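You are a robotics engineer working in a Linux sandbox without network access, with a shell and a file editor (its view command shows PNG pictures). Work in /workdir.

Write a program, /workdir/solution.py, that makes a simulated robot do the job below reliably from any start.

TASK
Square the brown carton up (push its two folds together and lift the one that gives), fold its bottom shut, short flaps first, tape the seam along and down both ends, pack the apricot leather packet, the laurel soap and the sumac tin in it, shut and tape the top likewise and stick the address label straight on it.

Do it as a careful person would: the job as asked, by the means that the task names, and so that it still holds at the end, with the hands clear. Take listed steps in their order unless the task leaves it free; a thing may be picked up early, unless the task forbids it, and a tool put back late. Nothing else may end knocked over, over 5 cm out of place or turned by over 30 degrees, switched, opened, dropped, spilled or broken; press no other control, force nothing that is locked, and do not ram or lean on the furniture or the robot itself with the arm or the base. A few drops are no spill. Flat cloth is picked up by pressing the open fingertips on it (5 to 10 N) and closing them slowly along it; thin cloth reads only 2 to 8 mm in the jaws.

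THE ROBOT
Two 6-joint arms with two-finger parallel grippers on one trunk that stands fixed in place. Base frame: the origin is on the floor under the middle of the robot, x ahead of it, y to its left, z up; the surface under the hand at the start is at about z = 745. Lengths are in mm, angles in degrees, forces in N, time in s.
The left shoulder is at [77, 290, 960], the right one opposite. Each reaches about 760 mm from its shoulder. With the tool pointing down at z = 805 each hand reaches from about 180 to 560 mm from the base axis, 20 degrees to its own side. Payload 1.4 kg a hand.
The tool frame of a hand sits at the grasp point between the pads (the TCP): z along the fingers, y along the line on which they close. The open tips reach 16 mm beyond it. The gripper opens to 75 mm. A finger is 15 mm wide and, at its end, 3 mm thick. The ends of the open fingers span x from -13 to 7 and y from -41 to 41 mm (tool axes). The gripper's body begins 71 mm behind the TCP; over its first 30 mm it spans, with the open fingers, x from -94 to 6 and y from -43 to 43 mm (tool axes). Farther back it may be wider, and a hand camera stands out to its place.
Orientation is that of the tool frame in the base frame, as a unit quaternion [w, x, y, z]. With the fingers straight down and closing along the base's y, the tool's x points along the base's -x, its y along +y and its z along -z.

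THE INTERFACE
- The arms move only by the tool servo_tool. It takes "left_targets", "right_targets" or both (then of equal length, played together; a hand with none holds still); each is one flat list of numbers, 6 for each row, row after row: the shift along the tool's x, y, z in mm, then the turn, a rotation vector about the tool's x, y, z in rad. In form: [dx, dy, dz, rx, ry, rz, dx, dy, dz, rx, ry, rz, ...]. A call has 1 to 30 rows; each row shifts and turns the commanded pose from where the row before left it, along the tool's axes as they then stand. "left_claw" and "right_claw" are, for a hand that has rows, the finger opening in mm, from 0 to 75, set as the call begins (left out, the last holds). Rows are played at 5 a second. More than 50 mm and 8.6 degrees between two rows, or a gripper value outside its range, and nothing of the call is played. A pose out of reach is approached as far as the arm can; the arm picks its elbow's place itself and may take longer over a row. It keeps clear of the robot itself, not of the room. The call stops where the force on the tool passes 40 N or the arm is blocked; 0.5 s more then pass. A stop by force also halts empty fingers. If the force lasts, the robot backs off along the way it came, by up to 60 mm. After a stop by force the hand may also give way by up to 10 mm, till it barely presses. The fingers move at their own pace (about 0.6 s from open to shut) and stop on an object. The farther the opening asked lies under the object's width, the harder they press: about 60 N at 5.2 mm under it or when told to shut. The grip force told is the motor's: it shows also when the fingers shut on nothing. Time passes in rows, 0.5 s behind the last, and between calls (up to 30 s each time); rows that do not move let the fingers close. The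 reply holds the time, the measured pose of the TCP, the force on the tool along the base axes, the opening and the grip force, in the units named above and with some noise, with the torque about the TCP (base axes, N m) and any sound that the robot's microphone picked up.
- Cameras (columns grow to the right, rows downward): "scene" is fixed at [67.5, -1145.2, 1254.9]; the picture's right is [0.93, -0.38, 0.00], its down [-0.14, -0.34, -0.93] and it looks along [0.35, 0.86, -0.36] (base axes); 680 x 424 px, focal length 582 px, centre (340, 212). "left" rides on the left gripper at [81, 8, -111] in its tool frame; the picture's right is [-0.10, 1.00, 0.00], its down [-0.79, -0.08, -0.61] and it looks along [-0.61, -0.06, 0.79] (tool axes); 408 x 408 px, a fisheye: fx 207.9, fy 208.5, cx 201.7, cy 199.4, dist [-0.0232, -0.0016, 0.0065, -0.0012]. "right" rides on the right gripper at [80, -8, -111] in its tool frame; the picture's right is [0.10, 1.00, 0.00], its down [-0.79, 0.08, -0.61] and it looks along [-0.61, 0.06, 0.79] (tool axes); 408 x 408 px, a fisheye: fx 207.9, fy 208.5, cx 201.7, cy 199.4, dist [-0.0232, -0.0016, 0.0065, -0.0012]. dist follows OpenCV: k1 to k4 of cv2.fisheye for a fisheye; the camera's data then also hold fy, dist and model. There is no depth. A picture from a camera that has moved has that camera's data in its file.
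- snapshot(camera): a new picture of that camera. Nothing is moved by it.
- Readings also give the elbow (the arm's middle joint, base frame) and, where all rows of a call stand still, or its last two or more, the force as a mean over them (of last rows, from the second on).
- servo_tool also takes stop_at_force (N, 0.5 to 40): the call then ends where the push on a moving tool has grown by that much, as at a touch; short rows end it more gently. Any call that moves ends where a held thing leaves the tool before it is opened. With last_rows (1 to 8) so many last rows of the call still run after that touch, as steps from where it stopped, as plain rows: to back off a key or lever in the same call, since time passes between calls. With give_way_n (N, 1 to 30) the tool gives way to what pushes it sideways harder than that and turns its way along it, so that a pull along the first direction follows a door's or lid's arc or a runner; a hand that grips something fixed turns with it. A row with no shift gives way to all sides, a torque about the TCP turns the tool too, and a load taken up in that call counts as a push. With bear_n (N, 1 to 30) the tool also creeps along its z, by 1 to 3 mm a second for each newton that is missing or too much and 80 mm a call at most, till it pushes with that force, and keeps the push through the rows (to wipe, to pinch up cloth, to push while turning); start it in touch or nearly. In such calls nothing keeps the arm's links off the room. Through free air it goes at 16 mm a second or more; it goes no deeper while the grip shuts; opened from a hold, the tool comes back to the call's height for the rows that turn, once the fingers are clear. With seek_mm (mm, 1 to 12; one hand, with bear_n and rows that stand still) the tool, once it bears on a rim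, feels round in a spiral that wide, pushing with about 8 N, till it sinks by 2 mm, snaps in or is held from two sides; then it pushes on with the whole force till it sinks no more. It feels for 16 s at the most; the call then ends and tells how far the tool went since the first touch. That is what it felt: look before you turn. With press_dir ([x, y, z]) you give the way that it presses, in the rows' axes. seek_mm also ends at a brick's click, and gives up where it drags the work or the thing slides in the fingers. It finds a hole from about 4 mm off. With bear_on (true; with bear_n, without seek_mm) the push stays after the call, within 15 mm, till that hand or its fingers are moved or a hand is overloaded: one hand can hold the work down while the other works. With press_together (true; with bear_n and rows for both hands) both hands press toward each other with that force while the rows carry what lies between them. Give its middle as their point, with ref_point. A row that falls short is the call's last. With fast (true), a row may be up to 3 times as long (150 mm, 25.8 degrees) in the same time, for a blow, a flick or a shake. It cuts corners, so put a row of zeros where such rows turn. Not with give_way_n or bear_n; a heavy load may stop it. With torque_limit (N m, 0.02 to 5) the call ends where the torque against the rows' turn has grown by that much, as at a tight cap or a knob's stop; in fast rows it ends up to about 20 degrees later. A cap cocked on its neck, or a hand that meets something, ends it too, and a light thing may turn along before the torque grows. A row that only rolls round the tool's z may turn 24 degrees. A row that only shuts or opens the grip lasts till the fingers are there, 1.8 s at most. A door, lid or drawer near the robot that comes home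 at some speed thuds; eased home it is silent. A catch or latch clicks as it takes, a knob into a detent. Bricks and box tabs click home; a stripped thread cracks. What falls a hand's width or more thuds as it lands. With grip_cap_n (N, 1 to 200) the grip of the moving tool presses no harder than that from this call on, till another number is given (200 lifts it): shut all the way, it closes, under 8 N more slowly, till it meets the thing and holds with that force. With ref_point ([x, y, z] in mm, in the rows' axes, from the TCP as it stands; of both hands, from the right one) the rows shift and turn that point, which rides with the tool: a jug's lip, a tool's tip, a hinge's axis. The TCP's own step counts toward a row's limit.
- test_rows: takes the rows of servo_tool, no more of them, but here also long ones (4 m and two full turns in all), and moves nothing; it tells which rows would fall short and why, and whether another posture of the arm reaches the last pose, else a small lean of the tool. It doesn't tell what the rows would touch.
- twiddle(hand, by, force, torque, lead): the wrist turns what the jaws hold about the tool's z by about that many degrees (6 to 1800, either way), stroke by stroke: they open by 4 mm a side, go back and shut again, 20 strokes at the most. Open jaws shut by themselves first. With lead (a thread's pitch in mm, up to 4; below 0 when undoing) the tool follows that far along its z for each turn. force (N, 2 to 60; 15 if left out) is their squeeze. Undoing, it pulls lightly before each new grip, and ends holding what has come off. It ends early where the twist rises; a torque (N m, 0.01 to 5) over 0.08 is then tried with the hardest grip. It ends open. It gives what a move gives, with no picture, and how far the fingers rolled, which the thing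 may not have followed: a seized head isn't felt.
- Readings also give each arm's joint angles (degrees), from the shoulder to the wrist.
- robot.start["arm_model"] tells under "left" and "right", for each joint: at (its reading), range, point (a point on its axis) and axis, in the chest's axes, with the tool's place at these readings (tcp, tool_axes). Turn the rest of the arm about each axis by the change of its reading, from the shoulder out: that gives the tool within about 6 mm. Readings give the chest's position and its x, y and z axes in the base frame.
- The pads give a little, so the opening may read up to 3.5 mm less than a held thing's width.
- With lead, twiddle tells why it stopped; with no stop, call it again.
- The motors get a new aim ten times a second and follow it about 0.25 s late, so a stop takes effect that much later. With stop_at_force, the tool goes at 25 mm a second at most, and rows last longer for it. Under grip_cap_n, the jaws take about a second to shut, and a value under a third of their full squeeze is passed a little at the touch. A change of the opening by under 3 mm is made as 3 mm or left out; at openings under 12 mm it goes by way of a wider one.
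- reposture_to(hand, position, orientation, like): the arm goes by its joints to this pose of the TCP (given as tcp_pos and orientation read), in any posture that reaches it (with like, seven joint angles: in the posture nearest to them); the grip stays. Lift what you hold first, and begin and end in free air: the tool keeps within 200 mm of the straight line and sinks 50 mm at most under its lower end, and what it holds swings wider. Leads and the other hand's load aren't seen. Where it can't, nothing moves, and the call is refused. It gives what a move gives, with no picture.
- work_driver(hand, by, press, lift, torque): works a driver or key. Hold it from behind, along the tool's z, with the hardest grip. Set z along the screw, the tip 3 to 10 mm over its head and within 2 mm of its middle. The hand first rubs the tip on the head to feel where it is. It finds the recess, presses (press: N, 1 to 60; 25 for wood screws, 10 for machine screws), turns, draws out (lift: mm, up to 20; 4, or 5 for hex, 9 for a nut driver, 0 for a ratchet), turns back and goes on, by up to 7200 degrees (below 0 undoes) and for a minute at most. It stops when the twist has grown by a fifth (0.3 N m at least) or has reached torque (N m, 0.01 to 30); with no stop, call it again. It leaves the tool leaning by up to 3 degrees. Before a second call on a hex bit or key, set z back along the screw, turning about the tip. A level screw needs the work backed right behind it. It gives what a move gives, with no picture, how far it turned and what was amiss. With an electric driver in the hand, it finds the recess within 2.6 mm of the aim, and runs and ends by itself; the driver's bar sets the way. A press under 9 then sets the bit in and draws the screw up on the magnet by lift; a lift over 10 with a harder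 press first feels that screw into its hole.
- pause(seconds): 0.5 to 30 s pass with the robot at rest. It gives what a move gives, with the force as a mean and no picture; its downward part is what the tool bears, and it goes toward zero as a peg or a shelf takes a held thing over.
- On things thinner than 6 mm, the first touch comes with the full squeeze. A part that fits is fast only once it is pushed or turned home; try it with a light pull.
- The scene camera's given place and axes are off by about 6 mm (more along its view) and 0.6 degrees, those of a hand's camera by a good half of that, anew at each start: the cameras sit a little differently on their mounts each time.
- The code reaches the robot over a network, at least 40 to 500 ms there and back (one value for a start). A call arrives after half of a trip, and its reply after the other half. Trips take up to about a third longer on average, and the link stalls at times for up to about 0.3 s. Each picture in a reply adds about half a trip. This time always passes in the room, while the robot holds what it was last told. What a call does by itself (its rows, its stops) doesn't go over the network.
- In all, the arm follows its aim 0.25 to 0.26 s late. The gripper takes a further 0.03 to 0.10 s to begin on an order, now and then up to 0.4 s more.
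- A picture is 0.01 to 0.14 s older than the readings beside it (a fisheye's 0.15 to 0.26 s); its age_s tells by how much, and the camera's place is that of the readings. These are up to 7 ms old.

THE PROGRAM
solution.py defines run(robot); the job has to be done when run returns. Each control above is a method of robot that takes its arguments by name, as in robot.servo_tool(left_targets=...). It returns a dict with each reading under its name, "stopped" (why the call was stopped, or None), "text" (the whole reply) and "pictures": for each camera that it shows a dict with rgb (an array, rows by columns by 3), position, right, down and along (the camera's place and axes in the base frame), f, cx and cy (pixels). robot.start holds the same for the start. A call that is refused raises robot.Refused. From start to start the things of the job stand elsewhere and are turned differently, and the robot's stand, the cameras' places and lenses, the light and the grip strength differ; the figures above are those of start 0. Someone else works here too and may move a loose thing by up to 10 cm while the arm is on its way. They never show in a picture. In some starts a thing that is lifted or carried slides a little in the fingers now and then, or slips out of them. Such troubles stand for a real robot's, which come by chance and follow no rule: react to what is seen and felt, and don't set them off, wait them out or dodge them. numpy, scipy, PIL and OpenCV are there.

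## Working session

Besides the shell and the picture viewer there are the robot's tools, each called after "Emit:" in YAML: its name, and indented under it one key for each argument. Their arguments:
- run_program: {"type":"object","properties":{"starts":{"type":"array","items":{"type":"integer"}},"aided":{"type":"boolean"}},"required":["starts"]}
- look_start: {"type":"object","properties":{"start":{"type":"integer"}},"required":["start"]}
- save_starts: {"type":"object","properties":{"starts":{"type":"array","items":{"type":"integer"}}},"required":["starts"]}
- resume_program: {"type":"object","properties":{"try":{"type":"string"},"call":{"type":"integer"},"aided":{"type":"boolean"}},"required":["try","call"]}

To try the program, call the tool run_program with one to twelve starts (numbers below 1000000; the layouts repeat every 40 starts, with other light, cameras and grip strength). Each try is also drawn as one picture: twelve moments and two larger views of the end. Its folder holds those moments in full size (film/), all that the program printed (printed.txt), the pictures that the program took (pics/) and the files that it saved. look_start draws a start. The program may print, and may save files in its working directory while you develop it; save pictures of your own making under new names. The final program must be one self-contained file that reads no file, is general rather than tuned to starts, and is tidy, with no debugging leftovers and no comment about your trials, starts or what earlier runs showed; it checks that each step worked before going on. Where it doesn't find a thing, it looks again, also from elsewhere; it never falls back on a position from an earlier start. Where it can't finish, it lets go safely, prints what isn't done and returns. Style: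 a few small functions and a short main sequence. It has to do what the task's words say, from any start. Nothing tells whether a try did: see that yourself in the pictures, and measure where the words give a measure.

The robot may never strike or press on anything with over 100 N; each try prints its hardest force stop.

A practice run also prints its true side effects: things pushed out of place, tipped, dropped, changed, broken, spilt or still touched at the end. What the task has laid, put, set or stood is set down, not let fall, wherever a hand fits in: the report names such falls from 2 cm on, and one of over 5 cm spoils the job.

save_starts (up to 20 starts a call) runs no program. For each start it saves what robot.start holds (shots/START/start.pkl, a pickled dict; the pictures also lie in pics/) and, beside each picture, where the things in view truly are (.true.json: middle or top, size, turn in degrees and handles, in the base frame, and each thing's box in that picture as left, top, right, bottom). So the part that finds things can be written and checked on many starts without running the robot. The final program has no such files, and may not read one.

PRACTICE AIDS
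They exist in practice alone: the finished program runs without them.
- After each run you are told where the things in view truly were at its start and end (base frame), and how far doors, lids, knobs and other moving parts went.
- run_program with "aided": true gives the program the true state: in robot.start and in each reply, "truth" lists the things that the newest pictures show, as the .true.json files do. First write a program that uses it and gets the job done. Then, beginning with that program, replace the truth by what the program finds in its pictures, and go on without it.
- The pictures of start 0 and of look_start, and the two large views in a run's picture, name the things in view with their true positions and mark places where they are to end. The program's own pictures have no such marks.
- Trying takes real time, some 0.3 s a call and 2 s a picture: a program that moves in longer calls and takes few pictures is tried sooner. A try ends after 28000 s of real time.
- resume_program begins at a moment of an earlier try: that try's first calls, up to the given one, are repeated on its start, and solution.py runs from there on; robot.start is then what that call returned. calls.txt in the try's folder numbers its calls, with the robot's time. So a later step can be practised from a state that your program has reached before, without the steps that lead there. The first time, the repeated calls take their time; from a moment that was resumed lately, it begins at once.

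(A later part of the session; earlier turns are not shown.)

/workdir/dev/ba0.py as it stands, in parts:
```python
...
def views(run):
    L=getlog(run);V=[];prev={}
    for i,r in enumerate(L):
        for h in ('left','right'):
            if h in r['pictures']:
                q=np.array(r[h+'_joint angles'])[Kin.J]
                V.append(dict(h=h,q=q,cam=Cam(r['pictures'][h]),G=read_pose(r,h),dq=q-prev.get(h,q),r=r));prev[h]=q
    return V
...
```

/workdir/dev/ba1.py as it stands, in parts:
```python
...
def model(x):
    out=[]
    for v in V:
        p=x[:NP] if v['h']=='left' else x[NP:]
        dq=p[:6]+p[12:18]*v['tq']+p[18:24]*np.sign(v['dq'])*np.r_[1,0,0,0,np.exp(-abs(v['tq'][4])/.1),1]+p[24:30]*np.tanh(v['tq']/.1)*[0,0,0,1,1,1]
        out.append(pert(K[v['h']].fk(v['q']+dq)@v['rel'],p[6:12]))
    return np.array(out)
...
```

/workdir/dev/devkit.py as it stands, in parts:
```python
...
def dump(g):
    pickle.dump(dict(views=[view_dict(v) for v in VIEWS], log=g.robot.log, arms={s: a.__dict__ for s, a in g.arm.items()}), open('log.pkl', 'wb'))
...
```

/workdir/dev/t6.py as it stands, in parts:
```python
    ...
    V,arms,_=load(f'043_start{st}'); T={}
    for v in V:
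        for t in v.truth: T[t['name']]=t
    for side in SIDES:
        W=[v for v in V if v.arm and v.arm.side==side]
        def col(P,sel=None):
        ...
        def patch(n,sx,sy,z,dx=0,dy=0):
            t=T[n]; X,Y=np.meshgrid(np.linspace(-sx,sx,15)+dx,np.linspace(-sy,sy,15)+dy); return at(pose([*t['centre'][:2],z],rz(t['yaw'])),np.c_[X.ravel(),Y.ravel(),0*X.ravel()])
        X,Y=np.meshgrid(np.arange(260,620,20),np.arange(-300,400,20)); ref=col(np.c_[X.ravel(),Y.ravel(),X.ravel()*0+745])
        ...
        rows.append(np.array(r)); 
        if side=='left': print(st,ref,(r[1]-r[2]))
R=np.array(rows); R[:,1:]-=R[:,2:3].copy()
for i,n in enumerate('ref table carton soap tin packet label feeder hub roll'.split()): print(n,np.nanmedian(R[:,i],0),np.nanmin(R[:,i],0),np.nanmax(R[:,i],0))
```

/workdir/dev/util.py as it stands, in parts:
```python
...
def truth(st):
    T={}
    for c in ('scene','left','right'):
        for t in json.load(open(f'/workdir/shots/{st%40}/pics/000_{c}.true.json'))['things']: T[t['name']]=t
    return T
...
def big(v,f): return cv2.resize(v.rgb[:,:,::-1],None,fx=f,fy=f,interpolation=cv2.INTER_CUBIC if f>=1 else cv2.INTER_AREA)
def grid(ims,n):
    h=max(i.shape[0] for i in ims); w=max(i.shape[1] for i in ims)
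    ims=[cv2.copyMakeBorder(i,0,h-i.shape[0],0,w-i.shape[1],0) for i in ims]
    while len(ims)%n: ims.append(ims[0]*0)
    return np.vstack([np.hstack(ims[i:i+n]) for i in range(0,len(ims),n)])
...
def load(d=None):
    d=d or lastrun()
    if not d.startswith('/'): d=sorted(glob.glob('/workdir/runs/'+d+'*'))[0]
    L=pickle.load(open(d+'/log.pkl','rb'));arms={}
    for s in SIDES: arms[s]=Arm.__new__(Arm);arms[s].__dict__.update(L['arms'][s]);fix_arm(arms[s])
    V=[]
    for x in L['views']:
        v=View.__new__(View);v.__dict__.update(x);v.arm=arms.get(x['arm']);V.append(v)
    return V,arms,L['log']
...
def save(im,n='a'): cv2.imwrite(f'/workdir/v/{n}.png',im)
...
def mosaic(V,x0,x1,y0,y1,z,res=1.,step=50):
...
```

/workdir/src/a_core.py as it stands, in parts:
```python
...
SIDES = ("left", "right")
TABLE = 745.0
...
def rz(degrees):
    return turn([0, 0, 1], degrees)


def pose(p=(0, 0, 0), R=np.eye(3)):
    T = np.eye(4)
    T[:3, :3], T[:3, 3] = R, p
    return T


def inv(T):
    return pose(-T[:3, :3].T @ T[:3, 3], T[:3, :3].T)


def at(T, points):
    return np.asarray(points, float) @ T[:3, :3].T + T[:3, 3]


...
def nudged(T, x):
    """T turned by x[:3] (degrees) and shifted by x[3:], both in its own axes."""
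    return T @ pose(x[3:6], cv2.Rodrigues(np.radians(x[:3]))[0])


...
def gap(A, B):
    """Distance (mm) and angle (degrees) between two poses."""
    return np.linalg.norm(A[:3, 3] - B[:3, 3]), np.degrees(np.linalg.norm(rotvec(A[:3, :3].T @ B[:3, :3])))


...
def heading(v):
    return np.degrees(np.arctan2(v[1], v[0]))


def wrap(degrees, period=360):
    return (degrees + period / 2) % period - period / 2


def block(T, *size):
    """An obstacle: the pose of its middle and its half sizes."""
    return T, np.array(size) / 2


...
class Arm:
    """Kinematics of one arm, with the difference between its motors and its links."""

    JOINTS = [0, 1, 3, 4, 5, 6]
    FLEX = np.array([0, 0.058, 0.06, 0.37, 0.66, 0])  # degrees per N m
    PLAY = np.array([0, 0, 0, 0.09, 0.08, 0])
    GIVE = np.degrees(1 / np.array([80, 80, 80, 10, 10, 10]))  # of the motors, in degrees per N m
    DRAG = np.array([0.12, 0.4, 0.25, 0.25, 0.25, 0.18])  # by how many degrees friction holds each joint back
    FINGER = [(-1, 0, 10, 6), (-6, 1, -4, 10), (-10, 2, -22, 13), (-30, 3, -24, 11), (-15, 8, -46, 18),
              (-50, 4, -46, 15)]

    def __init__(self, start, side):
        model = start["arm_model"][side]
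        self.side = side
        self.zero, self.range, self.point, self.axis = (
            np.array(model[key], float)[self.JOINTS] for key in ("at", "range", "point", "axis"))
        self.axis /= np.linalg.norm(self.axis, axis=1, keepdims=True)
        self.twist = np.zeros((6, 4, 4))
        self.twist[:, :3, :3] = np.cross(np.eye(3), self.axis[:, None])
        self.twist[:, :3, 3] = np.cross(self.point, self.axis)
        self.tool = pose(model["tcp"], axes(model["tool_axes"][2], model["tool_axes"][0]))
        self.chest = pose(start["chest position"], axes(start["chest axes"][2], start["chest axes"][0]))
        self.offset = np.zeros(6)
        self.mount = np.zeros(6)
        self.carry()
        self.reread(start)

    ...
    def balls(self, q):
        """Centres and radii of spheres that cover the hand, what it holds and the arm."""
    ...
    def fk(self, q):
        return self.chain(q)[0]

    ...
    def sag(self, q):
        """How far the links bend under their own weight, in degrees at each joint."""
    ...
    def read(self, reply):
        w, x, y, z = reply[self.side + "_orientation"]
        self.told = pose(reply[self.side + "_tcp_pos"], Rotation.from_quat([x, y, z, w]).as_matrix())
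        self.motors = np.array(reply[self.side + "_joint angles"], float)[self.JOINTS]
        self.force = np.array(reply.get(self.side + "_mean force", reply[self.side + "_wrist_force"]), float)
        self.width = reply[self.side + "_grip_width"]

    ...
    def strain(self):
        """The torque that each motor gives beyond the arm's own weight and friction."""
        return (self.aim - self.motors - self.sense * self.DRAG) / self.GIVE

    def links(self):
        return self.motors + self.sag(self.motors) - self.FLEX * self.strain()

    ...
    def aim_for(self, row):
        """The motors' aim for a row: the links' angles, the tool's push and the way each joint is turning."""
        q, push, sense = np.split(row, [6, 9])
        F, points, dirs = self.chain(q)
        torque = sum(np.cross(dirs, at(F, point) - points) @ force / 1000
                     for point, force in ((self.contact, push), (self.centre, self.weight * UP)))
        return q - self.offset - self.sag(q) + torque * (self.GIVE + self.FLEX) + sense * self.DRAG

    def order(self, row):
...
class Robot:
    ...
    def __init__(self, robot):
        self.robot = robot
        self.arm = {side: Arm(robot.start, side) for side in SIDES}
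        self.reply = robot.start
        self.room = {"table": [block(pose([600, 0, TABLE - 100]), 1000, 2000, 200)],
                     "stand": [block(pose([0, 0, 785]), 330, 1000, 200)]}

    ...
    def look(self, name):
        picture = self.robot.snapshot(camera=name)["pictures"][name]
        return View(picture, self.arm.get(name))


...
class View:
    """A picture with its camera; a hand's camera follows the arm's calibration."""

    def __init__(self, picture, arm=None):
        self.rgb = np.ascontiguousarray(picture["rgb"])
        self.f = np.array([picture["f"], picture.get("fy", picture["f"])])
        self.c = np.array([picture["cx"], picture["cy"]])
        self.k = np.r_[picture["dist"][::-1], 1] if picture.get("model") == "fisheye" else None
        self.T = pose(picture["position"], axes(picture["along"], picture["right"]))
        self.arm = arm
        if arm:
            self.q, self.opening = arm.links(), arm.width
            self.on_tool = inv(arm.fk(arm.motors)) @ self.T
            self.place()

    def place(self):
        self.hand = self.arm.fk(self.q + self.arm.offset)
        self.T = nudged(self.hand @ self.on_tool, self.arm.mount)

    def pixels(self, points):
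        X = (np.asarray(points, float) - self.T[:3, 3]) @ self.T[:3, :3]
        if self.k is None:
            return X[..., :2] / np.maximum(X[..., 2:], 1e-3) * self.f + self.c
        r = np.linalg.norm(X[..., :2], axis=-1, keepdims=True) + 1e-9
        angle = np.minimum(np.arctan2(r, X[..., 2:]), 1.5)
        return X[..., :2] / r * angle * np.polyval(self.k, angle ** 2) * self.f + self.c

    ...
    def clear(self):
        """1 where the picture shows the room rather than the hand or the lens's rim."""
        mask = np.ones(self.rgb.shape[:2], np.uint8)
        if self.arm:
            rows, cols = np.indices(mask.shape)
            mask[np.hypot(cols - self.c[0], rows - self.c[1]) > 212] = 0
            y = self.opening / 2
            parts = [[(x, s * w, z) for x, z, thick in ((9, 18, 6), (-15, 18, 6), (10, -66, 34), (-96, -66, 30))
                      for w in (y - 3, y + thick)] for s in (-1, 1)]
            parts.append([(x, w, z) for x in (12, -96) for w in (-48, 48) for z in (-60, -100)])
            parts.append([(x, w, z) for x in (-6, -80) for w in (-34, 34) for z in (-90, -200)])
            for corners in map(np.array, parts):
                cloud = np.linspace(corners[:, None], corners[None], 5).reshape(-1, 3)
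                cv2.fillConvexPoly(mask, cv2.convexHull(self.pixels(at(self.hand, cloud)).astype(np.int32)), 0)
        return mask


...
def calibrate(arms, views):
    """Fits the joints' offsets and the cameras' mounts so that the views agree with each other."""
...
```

```bash
cd /workdir/dev; cat >> util.py <<'E'
STS=[0,1,5,8,9,11,14,18,21,33,35,37]
def alltruth(st,V=()):
    T=truth(st)
    for v in V:
        for t in v.truth or []: T[t['name']]=t
    if 'label feeder' not in T:
        t=T['address label']; T['label feeder']=dict(t,centre=at(pose(t['centre'],rz(t['yaw'])),[0,33,-38]))
    if 'brown carton' not in T:
        t=T['brown carton inside']; T['brown carton']=dict(t,centre=at(pose(t['top'],rz(t['yaw'])),[0,50,-76]))
    return T
E
python3 - <<'E'
s=open('t6.py').read()
s=s.replace("; T={}\n    for v in V:\n        for t in v.truth: T[t['name']]=t\n","; T=alltruth(st,V)\n").replace("        if side=='left': print(st,ref,(r[1]-r[2]))\n","")
s=s.replace("t=T[n]; X","t=T.get(n,dict(centre=[0,0,0],yaw=0)); X")
open('t6.py','w').write(s)
E
python3 t6.py 2>&1 | grep -v Warn; cat > t4.py <<'E'
from util import *
V,arms,_=load('036'); print([(v.n,v.name,v.tag) for v in V])
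G=pose([432,-496,745],rz(-5.3))
save(grid([big(V[0],1.9)[:560],big(V[1],1.9)[:560]]+[big(v,1.9)[:560] for v in V[5:] if v.name=='left'][:2],2))
E
python3 t4.py
```

```text
ref [0.24 0.36 4.58] [0.2  0.3  4.42] [0.3  0.43 4.76]
table [ 0.07 -0.02 -0.25] [ 0.03 -0.11 -0.38] [ 0.09  0.03 -0.11]
carton [0. 0. 0.] [0. 0. 0.] [0. 0. 0.]
soap [-0.31  0.2  -0.05] [-0.33  0.01 -0.2 ] [-0.26  0.26  0.09]
tin [ 0.56 -0.18 -0.28] [ 0.27 -0.23 -0.52] [ 0.87 -0.1  -0.1 ]
packet [0.17 0.08 0.02] [-0.06 -0.22 -0.28] [0.38 0.98 0.51]
label [-0.21 -0.32  0.78] [-0.22 -0.36  0.54] [-0.19 -0.29  0.88]
feeder [-0.26 -0.37 -0.43] [-0.28 -0.43 -0.62] [-0.21 -0.27 -0.04]
hub [ 0.79 -0.2  -0.24] [ 0.61 -0.22 -0.48] [ 0.91 -0.15 -0.12]
roll [ 0.2   0.37 -0.15] [ 0.15  0.2  -0.42] [ 0.27  0.52 -0.02]
[(28, 'right', (-25, -45, 190)), (30, 'right', (-70, -95, 170)), (33, 'right', 'on'), (35, 'right', 'grip'), (37, 'right', 'up'), (38, 'scene', 'up'), (41, 'left', (450, -60, 900)), (43, 'left', (380, -90, 860)), (44, 'scene', 'upright')]
```

View /workdir/v/a.png

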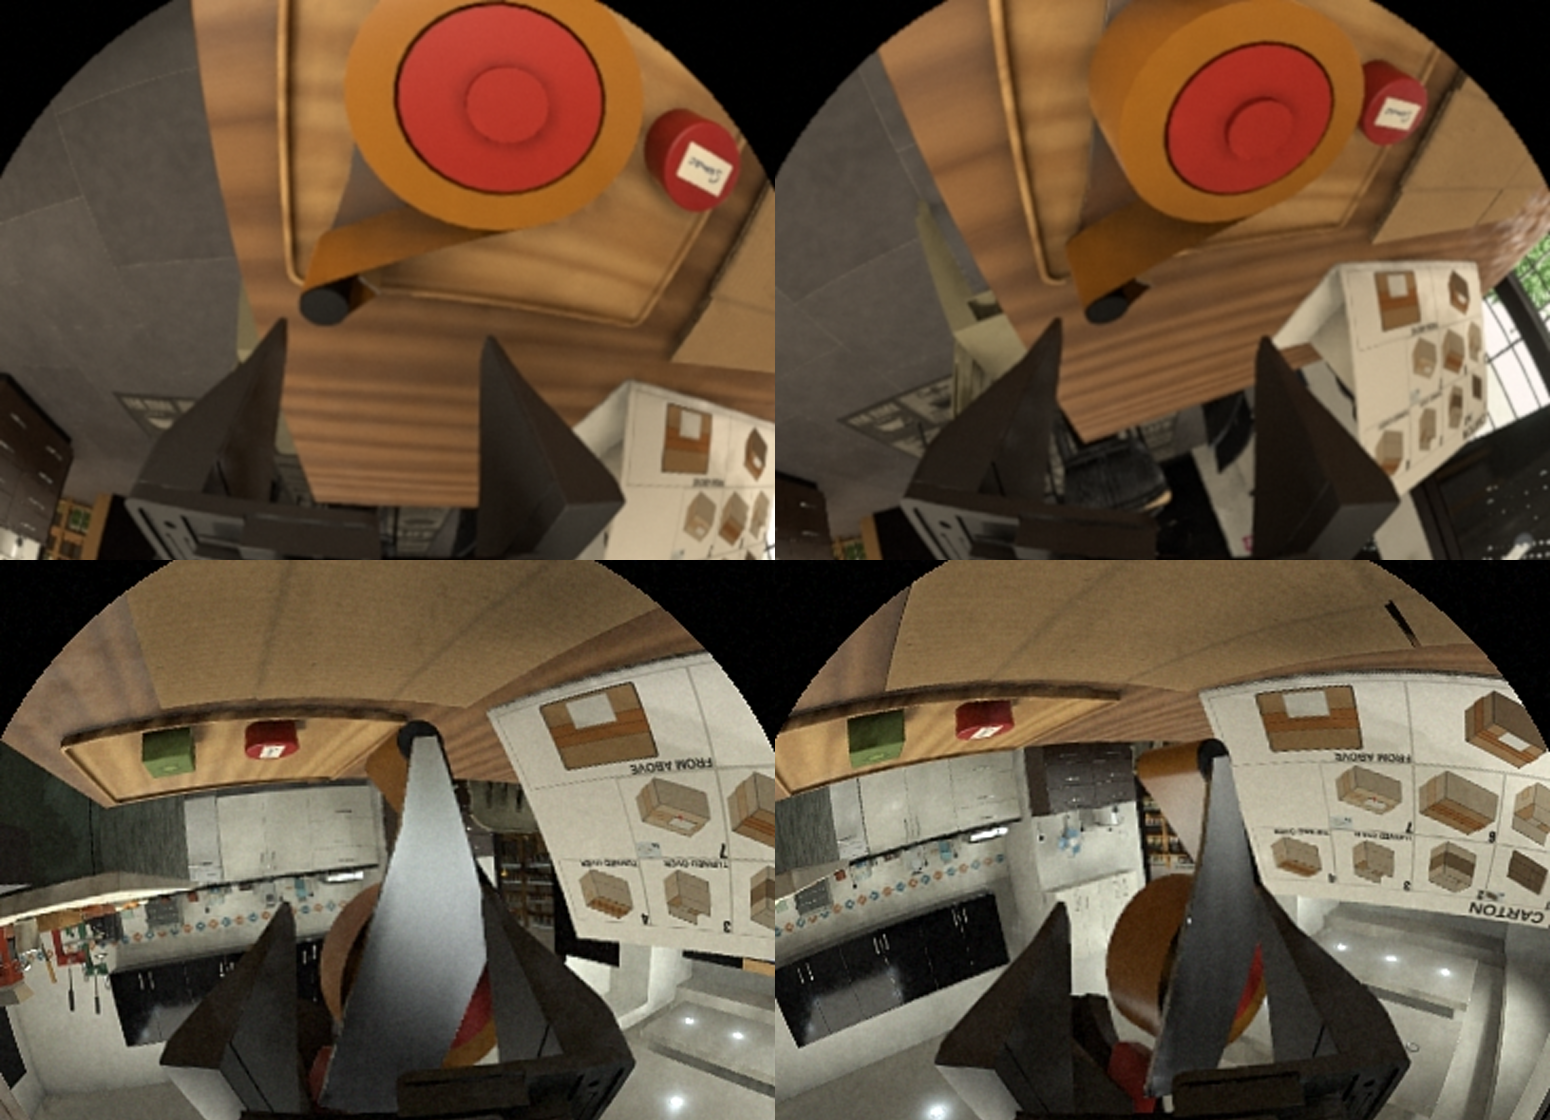

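```bash
cd /workdir; python3 - <<'E'
s=open('src/a_core.py').read()
# --- arm model update
s=s.replace("FLEX = np.array([0, 0.058, 0.06, 0.37, 0.66, 0])  # degrees per N m\n    PLAY = np.array([0, 0, 0, 0.09, 0.08, 0])",
"FLEX = np.array([0, 0.055, 0.055, 0.27, 0.44, 0])  # degrees per N m\n    PLAY = np.array([0.12, 0.04, 0.02, 0.09, 0.08, 0.05])\n    LAG = np.array([0.12, 0.04, 0.02, 0.02, 0.04, 0.05])  # of the links behind the motors")
s=s.replace("PLAY = np.array([0.12, 0.04, 0.02, 0.09, 0.08, 0.05])","PLAY = np.array([0, 0, 0, 0.09, 0.08, 0])")
s=s.replace("return self.motors + self.sag(self.motors) - self.FLEX * self.strain()","return self.motors + self.sag(self.motors) - self.FLEX * self.strain() - self.LAG * self.sense")
s=s.replace("+ sense * self.DRAG\n","+ sense * (self.DRAG + self.LAG)\n")
s=s.replace('''        self.arm = arm
        if arm:
            self.q, self.opening''','''        self.arm, self.balls = arm, [a.balls(a.links() + a.offset) for a in arms if a is not arm]
        if arm:
            self.q, self.opening''').replace("def __init__(self, picture, arm=None):","def __init__(self, picture, arm, arms):").replace("return View(picture, self.arm.get(name))","return View(picture, self.arm.get(name), self.arm.values())")
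s=s.replace('''        mask = np.ones(self.rgb.shape[:2], np.uint8)
        if self.arm:''','''        mask = np.ones(self.rgb.shape[:2], np.uint8)
        for centres, radii in self.balls:
            far = np.linalg.norm(centres[0] - self.T[:3, 3], axis=1)
            for uv, r in zip(self.pixels(centres[0]), 1.1 * self.f[0] * radii / far):
                cv2.circle(mask, np.clip(uv, -999, 1999).astype(int).tolist(), int(r) + 1, 0, -1)
        if self.arm:''')
s=s.replace('''        self.mount = np.zeros(6)
''','''        self.mount = np.zeros(6)
        self.tint = np.zeros(3)
''')
open('src/a_core.py','w').write(s)
u=open('dev/util.py').read()
u=u.replace("v.arm=arms.get(x['arm']);V.append(v)","v.arm=arms.get(x['arm']);v.balls=getattr(v,'balls',[]);V.append(v)")
u+='''
def resurvey(st,run='043'):
    """recalibrates a stored survey with the present model"""
    V,arms,_=load(f'{run}_start{st}'); H=[v for v in V if v.arm][:24]
    for v in H: a=v.arm; v.q=v.motors+a.sag(v.motors)-a.FLEX*(v.aim-v.motors-v.sense*a.DRAG)/a.GIVE-a.LAG*v.sense; v.place()
    n=calibrate(list(arms.values()),H); return H,arms,alltruth(st,V),n
def overlay(v,parts,f=2,col=(0,255,0),im=None):
    im=big(v,f) if im is None else im; P,t=outline(parts); ok=visible(v,P,parts)
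    for p in (v.pixels(P[ok])+.5)*f-.5: cv2.circle(im,tuple(np.round(p*16).astype(int).tolist()),14,col,-1,cv2.LINE_AA,4)
    return im
'''
open('dev/util.py','w').write(u)
E
cat > src/c_vision.py <<'E'


# ---------------------------------------------------------------- finding things

def shades(view):
    """Redness, yellowness and brightness of each pixel, against the table's."""
    logs = np.log(cv2.GaussianBlur(view.rgb, (0, 0), 0.6).astype(np.float32) + 8)
    return (logs @ [[1, 0, 1 / 3], [-1, 1, 1 / 3], [0, -1, 1 / 3]] - view.arm.tint).astype(np.float32)


def plan_view(views, z, xs, ys):
    """The shades of the level z as seen from above: the median over the views."""
    grid, layers = np.dstack([*np.meshgrid(xs, ys, indexing="ij"), np.full((len(xs), len(ys)), z)]), []
    for view in views:
        uv = view.pixels(grid).astype(np.float32)
        seen = cv2.remap(view.clear(), uv, None, cv2.INTER_NEAREST)[..., None] > 0
        layers.append(np.where(seen, cv2.remap(shades(view), uv, None, cv2.INTER_LINEAR), np.inf))
    layers = np.sort(layers, axis=0)
    middle = np.isfinite(layers).sum(0, keepdims=True) // 2
    return np.nan_to_num(np.take_along_axis(layers, middle, 0)[0], posinf=-1)


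def colours(plan):
    """How well each place of a plan view fits each colour, from 0 to 1."""
    red, yellow, light = np.moveaxis(plan, -1, 0)

    def every(*excess):
        return np.clip(0.5 + 5 * np.min(excess, axis=0), 0, 1)

    return {"red": every(red - 0.35, 0.1 - yellow), "green": every(-0.18 - red, yellow + 0.1),
            "orange": every(red - 0.05, yellow - 0.2), "white": every(light - 0.4, -0.15 - yellow),
            "black": every(-0.1 - red, -0.2 - yellow, 0.05 - light, light + 0.99),
            "card": every(light / 2 - 1.5 * red + 0.04, 0.55 - light, red + 0.2, 0.2 - np.abs(yellow))}


def spot(views, z, patches, yaws, near=(480, 0), reach=(330, 680)):
    """Where a pattern of patches (colour, weight, x, y, length, width) fits the level z best, and how well."""
    xs, ys = (np.arange(c - r, c + r, 4.0) for c, r in zip(near, reach))
    maps = colours(plan_view(views, z, xs, ys))
    size = int(max(np.hypot(abs(x) + a / 2, abs(y) + (b or a) / 2) for _, _, x, y, a, b in patches) / 4) + 1
    cells = 4.0 * (np.indices((2 * size + 1,) * 2).transpose(1, 2, 0) - size)
    best = (-1, None)
    for yaw in yaws:
        score = 0
        for colour, weight, x, y, a, b in patches:
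            off = np.abs(cells @ rz(yaw)[:2, :2] - [x, y])
            inside = (off <= [a / 2, b / 2]).all(-1) if b else np.linalg.norm(off, axis=-1) <= a / 2
            score += weight * cv2.filter2D(maps[colour], -1, inside / inside.sum(), borderType=cv2.BORDER_CONSTANT)
        i, j = np.unravel_index(score.argmax(), score.shape)
        if score[i, j] > best[0]:
            best = score[i, j], pose([xs[i], ys[j], TABLE], rz(yaw))
    return best


def outline(parts):
    """Points along the edges of blocks and of discs (which have two sizes only), and the edges' directions."""
    points, ways = [], []
    for T, half in parts:
        if len(half) == 2:
            turns = np.linspace(0, 2 * np.pi, int(half[0] * 0.6) + 8, endpoint=False)
            way = np.column_stack([-np.sin(turns), np.cos(turns), 0 * turns])
            local = np.column_stack([half[0] * np.cos(turns), half[0] * np.sin(turns), half[1] + 0 * turns])
        else:
            rows = [(np.roll([s, b, c], k) * half, np.eye(3)[k]) for k in range(3)
                    for s in np.linspace(-1, 1, int(half[k] / 7) + 2)[1:-1]
                    for b in ((-1, 1) if half[k - 2] > 2 else (1,)) for c in ((-1, 1) if half[k - 1] > 2 else (1,))]
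            local, way = map(np.array, zip(*rows))
        points.append(at(T, local))
        ways.append(way @ T[:3, :3].T)
    return np.vstack(points), np.vstack(ways)


def visible(view, points, parts):
    """Which points the view shows, with the parts in the way."""
    uv = np.clip(view.pixels(points).round().astype(int), 0, np.array(view.rgb.shape[1::-1]) - 1)
    seen = cv2.erode(view.clear(), np.ones((7, 7), np.uint8), borderValue=0)[uv[:, 1], uv[:, 0]] > 0
    for T, half in parts:
        half = np.maximum(np.r_[[0.75 * half[0]] * 2, half[1]] if len(half) == 2 else half - 0.7, 0.01)
        eye, ends = at(inv(T), view.T[:3, 3]), at(inv(T), points)
        hits = np.sort((np.array([-half, half])[:, None] - eye) / (ends - eye + 1e-9), axis=0)
        seen &= ~((hits[0].max(1) < hits[1].min(1)) & (hits[0].max(1) < 0.995))
    return seen


def edge_profiles(view, parts, points, ways, spread):
    """For each seen point: the edge strength across its edge, and how the model's numbers move it along that."""
    seen = visible(view, points[0], parts)
    uv = view.pixels(points[:, seen])
    along = view.pixels(points[0, seen] + ways[seen]) - uv[0]
    along /= np.linalg.norm(along, axis=1, keepdims=True) + 1e-9
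    across = along[:, ::-1] * [1, -1]
    moves = ((uv[1:] - uv[0]) * across).sum(-1).T * 10
    step = np.maximum(np.linalg.norm(moves * spread, axis=1) / 7, 0.4)[:, None]
    if not seen.any():
        return np.zeros((0, 41)), moves
    line = uv[0, :, None] + (step * np.arange(-21, 22))[..., None] * across[:, None]
    logs = np.log(view.rgb.astype(np.float32) + 25)
    cut = sum(cv2.remap(logs, (line + k * along[:, None]).astype(np.float32), None, cv2.INTER_LINEAR)
              for k in (-2, -1, 0, 1, 2)) / 5
    change = cut[:, 2:] - cut[:, :-2]
    strength = np.linalg.norm(change - 0.5 * change.mean(-1, keepdims=True), axis=-1)
    return strength / (strength.max(1, keepdims=True) + 0.025), moves / step


def fit(views, model, spread):
    """The numbers, from zero within about their spread, that lay the model on the pictures' edges, and how well."""
    rng, spread = np.random.default_rng(0), np.array(spread, float)
    x = np.zeros(len(spread))
    for scale in (1, 0.5, 0.22, 0.1, 0.04):
        parts = model(x)
        points = np.array([outline(model(x + d))[0] for d in np.vstack([0 * x, 0.1 * np.eye(len(x))])])
        ways = outline(parts)[1]
        profiles, moves = map(np.vstack, zip(*[edge_profiles(v, parts, points, ways, scale * spread) for v in views]))
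        if len(profiles) < 8:
            return x, 0.0
        pick = rng.permutation(len(profiles))[:900]
        profiles, moves, rows = profiles[pick], moves[pick], np.arange(len(pick))
        mean, cover = 0 * x, np.diag((1.3 * scale * spread) ** 2)
        for _ in range(10):
            tries = rng.multivariate_normal(mean, cover, 500)
            where = np.clip(20 + tries @ moves.T, 0, 39.99)
            cell, part = where.astype(int), where % 1
            score = (profiles[rows, cell] * (1 - part) + profiles[rows, cell + 1] * part).mean(1)
            best = np.argsort(0.004 * (((x + tries) / spread) ** 2).sum(1) - score)[:40]
            mean, cover = tries[best].mean(0), 0.8 * np.cov(tries[best].T) + 0.2 * cover
        x = x + mean
    return x, score[best].mean()


def moved(T, x):
    """T shifted by x[0], x[1] and x[3] along its axes and turned by x[2] about its z."""
    return T @ pose([x[0], x[1], x[3]], rz(x[2]))


def locate(views, T, parts, spread=(8, 8, 5, 3)):
    """Refines the pose of a rigid thing that stands level."""
    x, quality = fit(views, lambda x: [(moved(T, x) @ P, half) for P, half in parts], spread)
    return moved(T, x), quality


def lying(x, y, top, *size):
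    """A block or a disc (diameter, height) with its top at this height."""
    return block(pose([x, y, top - size[-1] / 2]), *size)


# Each thing has its origin on the table: the level and pattern to spot it by, the turns to try, and its parts.
THINGS = {
    "carton": (8, [("card", 2.6, 75, 0, 370, 262), ("card", -1.6, 75, 0, 430, 322)], range(-135, -44, 4),
               [lying(75, 0, 11, 370, 262, 0), *[lying(40, v, 11, 0, 70, 0) for v in (-95, 95)]]),
    "soap": (37, [("green", 1.5, 0, 0, 58, 46), ("green", -0.5, 0, 0, 80, 70)], range(0, 180, 10),
             [lying(0, 0, 37, 58, 46, 32)]),
    "tin": (31, [("red", 2, 0, 0, 54, 0), ("red", -1.2, 0, 0, 90, 0), ("white", 0.5, 0, 0, 20, 0)], [0],
            [lying(0, 0, 31, 54, 26)]),
    "packet": (25, [("orange", 2, 0, 0, 110, 50), ("orange", -1.5, 0, 0, 140, 80), ("white", 0.4, 0, 0, 44, 22)],
               range(0, 180, 6), [lying(0, 0, 25, 110, 50, 20)]),
    "label": (80, [("white", 1, 0, 0, 62, 100), ("white", -0.6, 0, 0, 110, 150), ("black", 0.7, 0, 33, 120, 118)],
              range(0, 360, 6), [lying(0, 0, 80, 62, 100, 0), lying(0, 33, 79.5, 120, 118, 75)]),
    "gun": (54, [("red", 0.7, 0, 0, 70, 0), ("orange", 0.6, 0, 0, 104, 0), ("red", 0.5, -122, -27.5, 125, 24)],
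            range(0, 360, 5), [lying(0, 0, 58, 72, 2), lying(0, 0, 58, 104, 50), lying(99, -56, 58, 23, 50),
                               lying(-122, -27.5, 49, 125, 22, 34)]),
}


def find(views, name, **where):
    """Where a thing is, and how sure the colours and the edges are of it."""
    z, patches, yaws, parts = THINGS[name]
    score, T = spot(views, TABLE + z, patches, yaws, **where)
    T, quality = locate(views, T, parts)
    return T, score, quality


def learn_tint(arm, views):
    plan = plan_view([v for v in views if v.arm is arm], TABLE, np.arange(260, 620, 10), np.arange(-300, 400, 10))
    arm.tint = arm.tint + np.median(plan.reshape(-1, 3), axis=0)
E
cd dev; cat > t7.py <<'E'
from util import *
import time
NM=dict(carton='brown carton',soap='laurel soap',tin='sumac tin',packet='apricot leather packet',label='address label',gun='red tape gun')
def cached(st):
    f=f'../v/sv{st}.pkl'
    if not os.path.exists(f):
        H,arms,T,n=resurvey(st)
        for a in arms.values(): a.tint=np.zeros(3); learn_tint(a,H)
        pickle.dump((H,arms,T,n),open(f,'wb'))
    return pickle.load(open(f,'rb'))
if __name__=='__main__':
  for st in map(int,sys.argv[1:]):
    H,arms,T,n=cached(st); out=[]; t0=time.time()
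    for k,name in NM.items():
        P,s,q=find(H,k); t=T.get(name)
        if not t: out.append(f'{k} ? {s:.2f} {q:.2f}'); continue
        p=at(P,[-23,-7,0] if k=='gun' else [0,0,0]); dy=wrap(heading(P[:3,0])-t['yaw'],180 if k in('soap','packet') else 360)
        out.append(f"{k} {p[0]-t['centre'][0]:.0f},{p[1]-t['centre'][1]:.0f},{p[2]-745:.0f} {dy*(k!='tin'):.1f} ({s:.2f} {q:.2f})")
    print(st,' | '.join(out),round(time.time()-t0))
E
(OMP_NUM_THREADS=1 python3 t7.py 0 1 5 8 9 11 > /tmp/a.txt 2>&1 & OMP_NUM_THREADS=1 python3 t7.py 14 18 21 33 35 37 > /tmp/b.txt 2>&1; wait); cat /tmp/a.txt /tmp/b.txt
```

```text
0 carton -3,-9,-3 -1.7 (1.24 0.48) | soap -16,-5,-4 -3.6 (1.04 0.56) | tin 19,-152,-1 0.0 (1.28 0.33) | packet -42,-855,0 82.6 (0.88 0.33) | label 7,-13,-2 -1.5 (1.13 0.55) | gun -7,-1,-3 -0.5 (1.28 0.51) 10
1 carton -4,10,-1 2.1 (1.29 0.51) | soap 7,9,-4 2.1 (1.11 0.57) | tin 34,-135,-5 0.0 (1.35 0.33) | packet -46,-689,1 14.1 (0.90 0.35) | label -9,11,-2 1.8 (1.10 0.47) | gun 23,17,-2 2.5 (1.34 0.51) 10
5 carton -3,10,-3 0.8 (1.29 0.51) | soap 4,6,-4 0.7 (1.13 0.57) | tin 27,-131,4 0.0 (1.28 0.35) | packet -8,10,-5 1.1 (0.98 0.55) | label -8,12,-6 1.7 (1.08 0.46) | gun 19,11,-3 1.8 (1.37 0.52) 9
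8 carton -1,7,-2 1.1 (1.23 0.49) | soap 8,5,-5 -1.4 (1.06 0.57) | tin 28,174,-5 -0.0 (1.18 0.39) | packet -4,7,-5 1.1 (1.03 0.60) | label -3,4,-2 1.0 (1.15 0.49) | gun -2,-2,-1 0.1 (1.18 0.46) 8
9 carton 0,-8,-8 1.1 (1.35 0.51) | soap -1,-7,-9 0.8 (1.16 0.59) | tin 34,110,2 -0.0 (1.29 0.28) | packet -33,-651,0 -78.7 (0.94 0.31) | label 3,-14,-5 1.3 (1.04 0.40) | gun -19,2,-4 22.9 (1.17 0.44) 9
11 carton -17,-4,-4 -0.7 (1.33 0.44) | soap -21,-2,-8 0.7 (1.14 0.56) | tin 26,98,-4 -0.0 (1.27 0.25) | packet -120,-664,-0 -40.9 (0.91 0.29) | label -16,-7,-5 -0.6 (1.01 0.43) | gun -33,0,-3 -0.4 (1.05 0.52) 9
14 carton -14,-9,-6 -0.2 (1.20 0.51) | soap -17,-7,-5 -0.7 (1.08 0.62) | tin -114,-150,-2 0.0 (1.29 0.38) | packet 6,-871,1 65.2 (0.89 0.36) | label -3,-6,-1 -0.9 (1.12 0.50) | gun -7,-6,-5 1.0 (1.31 0.56) 9
18 carton -10,-7,-3 -0.5 (1.14 0.49) | soap -13,-3,-0 -0.2 (1.16 0.58) | tin -14,-4,-4 0.0 (1.26 0.48) | packet -7,-6,-2 -0.7 (1.11 0.56) | label -8,-7,-3 -0.7 (1.08 0.46) | gun -0,1,-1 0.1 (1.36 0.55) 9
21 carton -13,-4,-4 -0.6 (1.37 0.44) | soap -15,-4,-6 0.6 (1.16 0.56) | tin 18,112,2 -0.0 (1.28 0.27) | packet -288,-711,2 -69.0 (0.92 0.30) | label -6,-2,-6 -1.6 (1.09 0.49) | gun -31,5,-2 21.3 (1.20 0.39) 9
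33 carton -11,-5,-4 -0.8 (1.33 0.48) | soap -14,-3,-3 0.0 (1.16 0.59) | tin -32,-152,-2 0.0 (1.27 0.33) | packet -72,-781,2 -15.2 (0.90 0.33) | label -10,-4,-5 -0.2 (1.09 0.45) | gun -2,-1,-1 -0.3 (1.34 0.54) 9
35 carton -7,-5,-2 -1.5 (1.33 0.48) | soap -17,-8,-8 1.2 (1.13 0.55) | tin 15,105,3 -0.0 (1.26 0.32) | packet 9,-659,-1 -81.6 (0.94 0.33) | label -6,-12,-2 -178.8 (0.97 0.34) | gun -30,-3,-4 10.7 (1.25 0.45) 9
37 carton -7,6,-5 0.8 (1.32 0.50) | soap 2,7,-7 1.3 (1.10 0.60) | tin 5,126,2 -0.0 (1.35 0.27) | packet -59,-614,-3 -54.3 (0.93 0.27) | label -13,9,-5 1.7 (1.05 0.45) | gun -15,2,-2 1.1 (1.23 0.48) 9
```

```bash
cd /workdir/dev; cat > t8.py <<'E'
from t7 import *
np.set_printoptions(precision=1)
ims=[];rows=[]
for st in STS:
    H,arms,T,n=cached(st)
    for s in SIDES:
        W=[v for v in H if v.arm.side==s]; a=arms[s]; v=W[0]
        m=np.percentile([w.rgb.max(2) for w in W],75,axis=0).astype(np.float32)
        on=nudged(a.told@inv(a.fk(a.motors))@np.eye(4),np.zeros(6))
        Tt=v.hand; tips=[]
        for k in (-1,1):
            uv=v.pixels(at(Tt,[0,k*38,16])); x0,y0=(uv-15).round().astype(int)
            c=cv2.resize(m[y0:y0+31,x0:x0+31],None,fx=4,fy=4,interpolation=cv2.INTER_CUBIC)
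            th=(np.median(c[:20])+np.percentile(c,3))/2; n_,lab=cv2.connectedComponents((c<th).astype(np.uint8)); big_=np.bincount(lab[-1][lab[-1]>0]).argmax(); ys,xs=np.nonzero(lab==big_); sel=ys<ys.min()+4
            p=np.array([x0+(xs[sel].mean()+.5)/4-.5,y0+(ys.min()+.5)/4-.5]); tips.append(p-uv)
            if st in STS[:4]:
                im=cv2.cvtColor(c.clip(0,255).astype(np.uint8),cv2.COLOR_GRAY2BGR); cv2.circle(im,((uv-[x0,y0]+.5)*4).astype(int).tolist(),2,(0,0,255),-1); ims.append(im)
        d=np.r_[(tips[0]+tips[1])/2*.72,(tips[1][0]-tips[0][0])*1.45]
        rows.append(np.r_[d,a.mount[3:],a.offset,gap(a.fk(a.motors),a.told)[0],v.opening])
R=np.array(rows)
for k in (0,1): print(R[k::2].mean(0),'\n',R[k::2].std(0))
print(np.corrcoef(R[:,:6].T)[:3,3:].round(2))
save(grid(ims,8))
E
python3 t8.py
```

```text
[-0.1 -3.5  8.7  0.9 -0.2 -3.2  0.4  0.  -0.   0.2  0.6  0.2  0.4 75. ] 
 [0.5 0.6 0.7 2.4 1.5 5.2 1.1 0.2 0.2 1.3 1.  2.5 0.1 0. ]
[ 0.6 -3.9  8.8 -0.4  0.8  0.7 -0.2  0.1  0.1  0.7 -0.2 -0.4  0.4 75. ] 
 [0.7 0.6 0.5 2.5 1.9 3.4 1.1 0.2 0.2 2.1 1.5 2.4 0.1 0. ]
[[-0.3  0.2 -0.2]
 [ 0.2 -0.4 -0.4]
 [-0.1 -0.5  0.6]]
```

```bash
cd /workdir/dev; python3 - <<'E'
s=open('../src/c_vision.py').read()
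s=s.replace('''[("red", 2, 0, 0, 54, 0), ("red", -1.2, 0, 0, 90, 0), ("white", 0.5, 0, 0, 20, 0)], [0],
            [''','''[("red", 1.5, 0, 0, 54, 0), ("red", -1.2, 0, 0, 90, 0), ("white", 0.7, 0, 0, 20, 0),
                 ("white", -0.7, 0, 0, 90, 0)], [0], [''')
s=s.replace('''[("orange", 2, 0, 0, 110, 50), ("orange", -1.5, 0, 0, 140, 80), ("white", 0.4, 0, 0, 44, 22)],
               range''','''[("orange", 1.8, 0, 0, 110, 50), ("orange", -1.5, 0, 0, 140, 80), ("white", 0.6, 0, 0, 44, 22),
                    ("white", -0.6, 0, 0, 140, 80)], range''')
open('../src/c_vision.py','w').write(s)
E
cat > t9.py <<'E'
from t7 import *
for st in map(int,sys.argv[1:]):
    H,arms,T,n=cached(st); P,s,q=find(H,'carton'); o=[]
    for s in SIDES: o.append(locate([v for v in H if v.arm.side==s],P,THINGS['carton'][3])[0])
    print(st,n,(o[0]-o[1])[:3,3],round(heading(o[0][:3,0])-heading(o[1][:3,0]),2))
E
(OMP_NUM_THREADS=1 python3 t9.py 0 1 5 8 9 11 > /tmp/a.txt 2>&1 & OMP_NUM_THREADS=1 python3 t9.py 14 18 21 33 35 37 > /tmp/b.txt 2>&1; wait); cat /tmp/a.txt /tmp/b.txt
cat > t4.py <<'E'
from t7 import *
H,arms,T,n=cached(9); ims=[]
for k in ('gun','label'):
    P,s,q=find(H,k); parts=[(P@A,h) for A,h in THINGS[k][3]]
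    W=sorted(H,key=lambda v:-visible(v,outline(parts)[0],parts).sum()/np.linalg.norm(v.T[:3,3]-P[:3,3]))[:4]
    for v in W:
        c=np.clip(v.pixels(at(P,[0,0,50])),70,338).astype(int); ims.append(overlay(v,parts,2.5)[int((c[1]-70)*2.5):int((c[1]+70)*2.5),int((c[0]-70)*2.5):int((c[0]+70)*2.5)])
save(grid(ims,4))
E
python3 t4.py
```

```text
0 2363 [-3.2 -1.   0.9] 1.06
1 2744 [-0.2  0.2 -0.5] 0.11
5 1934 [-1.7  4.8  2.8] -0.05
8 2642 [-0.4  2.8  0.6] -0.31
9 3031 [-1.6 -0.1  1.3] 0.64
11 2270 [-2.5  6.  -0.6] 1.52
14 2270 [-0.5  2.9 -0.7] 0.83
18 2247 [ 0.3  1.4 -2.1] 0.93
21 2180 [ 1.6  3.8 -3. ] -0.06
33 2904 [-1.2 -1.5 -1.3] 0.67
35 2439 [ 1.5 -3.6 -4.7] 0.03
37 2150 [0.6 2.4 0.1] -0.21
```

View /workdir/v/a.png

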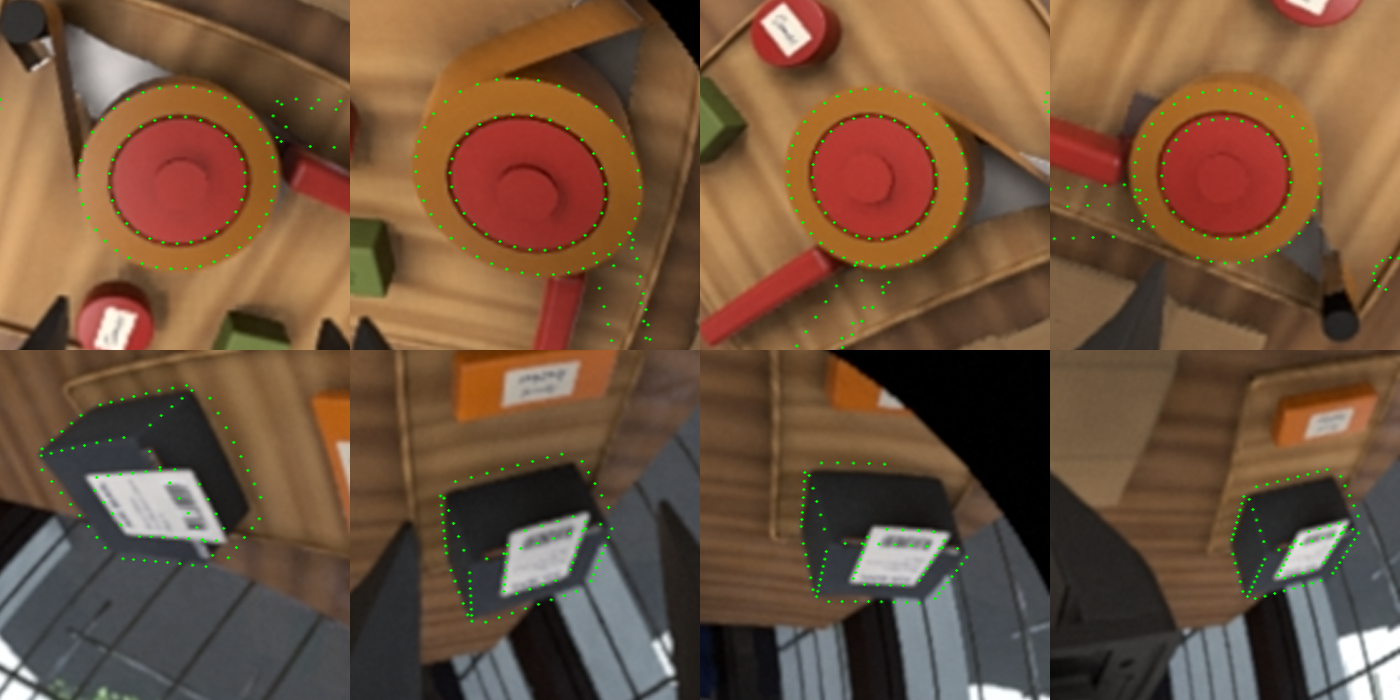

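```bash
cd /workdir/dev; cat > t4.py <<'E'
from t7 import *
ims=[]
for st in (9,21,14):
    H,arms,T,n=cached(st); z,patches,yaws,parts=THINGS['gun']
    s,P=spot(H,745+z,patches,yaws); print(st,s,P[:3,3],heading(P[:3,0]),T['red tape gun']['yaw'])
    ims.append(mosaic([v for v in H if v.arm.side=='right'],int(P[0,3])-220,int(P[0,3])+220,int(P[1,3])-110,int(P[1,3])+110,790,.9,50))
    c=colours(plan_view(H,745+z,np.arange(P[0,3]-220,P[0,3]+220,.9),np.arange(P[1,3]-110,P[1,3]+110,.9)))
    ims.append(np.ascontiguousarray(np.rot90((np.dstack([c['white'],c['orange'],c['red']])*255).astype(np.uint8))))
save(grid(ims,2))
E
python3 t4.py
```

```text
9 1.174424 [ 478. -248.  745.] -160.00000000000003 178.0
21 1.1956509 [ 406. -168.  745.] -165.00000000000003 172.0
14 1.3111999 [ 434. -492.  745.] -14.999999999999996 -4.0
```

View /workdir/v/a.png

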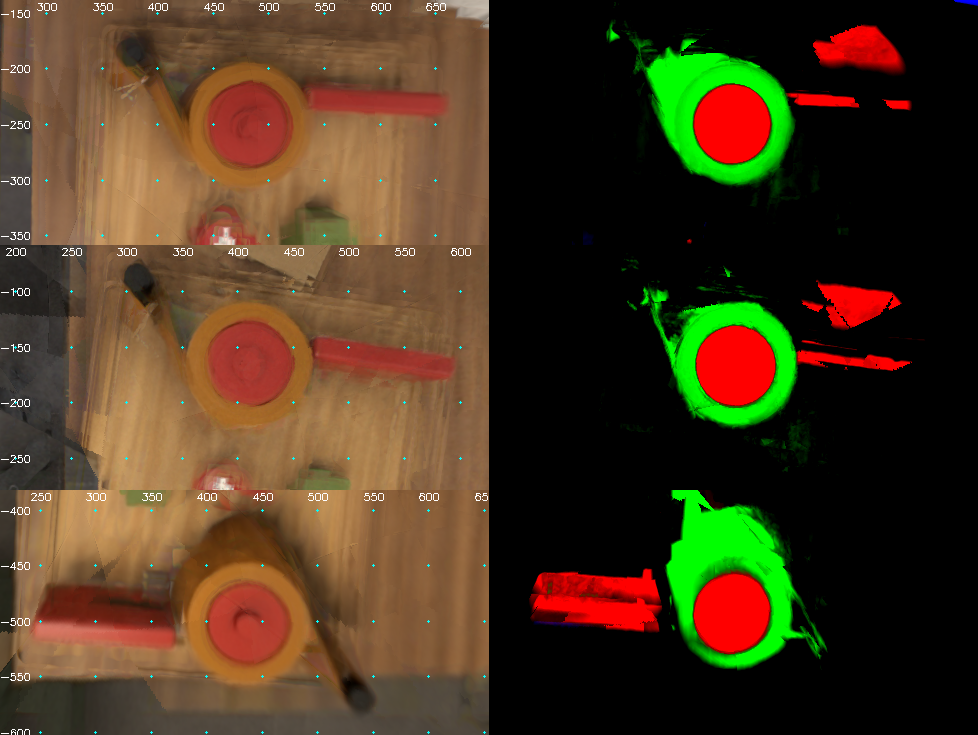

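```bash
cd /workdir/dev; python3 - <<'E'
s=open('../src/c_vision.py').read()
a=s.index('def plan_view'); b=s.index('def colours')
s=s[:a]+'''def plan_view(views, z, xs, ys):
    """The shades of the level z as seen from above: at each place the median of the five steepest views."""
    grid = np.dstack([*np.meshgrid(xs, ys, indexing="ij"), np.full((len(xs), len(ys)), z)])
    layers, slants = [], []
    for view in views:
        uv, ray = view.pixels(grid).astype(np.float32), view.T[:3, 3] - grid
        seen = cv2.remap(view.clear(), uv, None, cv2.INTER_NEAREST) > 0
        layers.append(np.where(seen[..., None], cv2.remap(shades(view), uv, None, cv2.INTER_LINEAR), np.inf))
        slants.append(np.where(seen, np.hypot(ray[..., 0], ray[..., 1]) / ray[..., 2], np.inf))
    layers = np.sort(np.take_along_axis(np.array(layers), np.argsort(slants, axis=0)[:5, ..., None], 0), axis=0)
    middle = np.isfinite(layers).sum(0, keepdims=True) // 2
    return np.nan_to_num(np.take_along_axis(layers, middle, 0)[0], posinf=-1)


'''+s[b:]
s=s.replace('"gun": (54,','"gun": (50,')
open('../src/c_vision.py','w').write(s)
E
cat > t10.py <<'E'
from t7 import *
def near(H,P,n=8): return sorted(H,key=lambda v:np.linalg.norm(v.T[:3,3]-P[:3,3]))[:n]
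for st in map(int,sys.argv[1:]):
    H,arms,T,n=cached(st); C=find(H,'carton')[0]; dy=heading(C[:3,0])-T['brown carton']['yaw']
    P,s,q=find(H,'gun'); e=wrap(heading(P[:3,0])-T['red tape gun']['yaw']-dy); P=pose([*P[:2,3],C[2,3]],rz(T['red tape gun']['yaw']+dy))
    def m(x): return [(P@pose([x[0],x[1],0])@A,h) for A,h in [lying(0,0,58+x[2],72+x[3],2),lying(0,0,58+x[2],104+x[4],50),lying(99+x[5],-56+x[6],58+x[7],23,50)]+[(pose([-122+x[8],-27.5+x[9],32+x[10]],rz(x[11])),np.array([62.5,11,17])+x[12:15]/2)]]
    def ol(parts,_o=outline):
        return _o(parts)
    try:
        x,q2=fit(near(H,P),lambda x:[(A,np.array(h)) for A,h in m(np.r_[x[:3],0,0,x[3:],0,0,0])],[3,3,3,4,4,4,4,4,3,2]); print(st,'gun',round(e,1),round(s,2),x,round(q2,2))
    except Exception as ex: print(ex)
    P,s,q=find(H,'label'); print('   label',round(wrap(heading(P[:3,0])-T['address label']['yaw']-dy),1),round(s,2),round(q,2),round(P[2,3]-C[2,3],1))
E
(OMP_NUM_THREADS=1 python3 t10.py 0 1 5 8 9 11 > /tmp/a.txt 2>&1 & OMP_NUM_THREADS=1 python3 t10.py 14 18 21 33 35 37 > /tmp/b.txt 2>&1; wait); cat /tmp/a.txt /tmp/b.txt
cat > t4.py <<'E'
from t7 import *
ims=[]
for st in (18,0):
    H,arms,T,n=cached(st); P,s,q=find(H,'label'); parts=[(P@A,h) for A,h in THINGS['label'][3]]
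    W=sorted(H,key=lambda v:-visible(v,outline(parts)[0],parts).sum()/np.linalg.norm(v.T[:3,3]-P[:3,3]))[:8:2]
    for v in W:
        c=np.clip(v.pixels(at(P,[0,20,60])),75,333).astype(int); ims.append(overlay(v,parts,2.3)[int((c[1]-75)*2.3):int((c[1]+75)*2.3),int((c[0]-75)*2.3):int((c[0]+75)*2.3)])
save(grid(ims,4))
E
python3 t4.py
```

```text
0 gun 1.3 1.38 [-0.5  0.1  0.9  4.1 -4.7  1.6  1.  -4.8 -0.8  0.1] 0.55
   label 0.3 1.12 0.55 0.8
1 gun 0.5 1.36 [-0.1 -2.2  1.3  6.8 -4.7 -0.4 -0.4  1.1 -0.9 -0.1] 0.59
   label -0.4 1.1 0.47 -0.9
5 gun 1.4 1.42 [-0.1 -0.3 -0.7  3.6 -3.   1.8  1.  -2.5 -0.4  0.1] 0.54
   label 1.0 1.11 0.46 -3.5
8 gun -0.9 1.18 [ 0.9 -1.4  3.8  1.3  3.2  0.4 -0.7  3.4 -3.4 -0.5] 0.54
   label -0.0 1.12 0.49 0.3
9 gun -2.1 1.34 [ 0.1  0.8  4.6  1.9 -7.1  5.8 -3.3  4.  -1.7 -1.9] 0.62
   label 0.6 1.03 0.41 2.2
11 gun 0.4 1.33 [-0.1  0.2  1.8  4.8 -3.1  3.4 -0.8 -0.8 -4.   0.5] 0.61
   label -0.0 1.0 0.43 -1.1
14 gun 1.2 1.41 [-0.1 -0.1  0.9  3.7 -2.8  1.3 -0.  -2.7  0.7  0.1] 0.58
   label -0.6 1.09 0.5 4.3
18 gun 1.9 1.38 [ 1.1  0.2  1.4  2.8 -2.1  2.4 -0.2 -3.1  3.8  0.5] 0.6
   label -0.2 1.05 0.46 -0.8
21 gun 0.7 1.44 [-0.2  0.9  4.3  4.8 -3.4  4.5 -1.8 -1.4 -0.4  0.8] 0.57
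   label -1.0 1.11 0.49 -2.6
33 gun 0.2 1.33 [ 0.2 -0.9  2.6  4.9 -3.4  1.6 -1.2  0.7 -1.1  0.1] 0.58
   label 0.4 1.07 0.45 -2.9
35 gun 0.4 1.35 [ 1.3  0.   0.7  3.6 -2.1  0.4 -2.   0.  -3.5  0.4] 0.56
   label 2.1 0.98 0.46 -1.1
37 gun 0.1 1.42 [-0.2 -0.2  3.5  4.1 -3.3  5.9 -2.   1.4 -0.7  0.2] 0.56
   label 0.5 1.03 0.45 0.5
```

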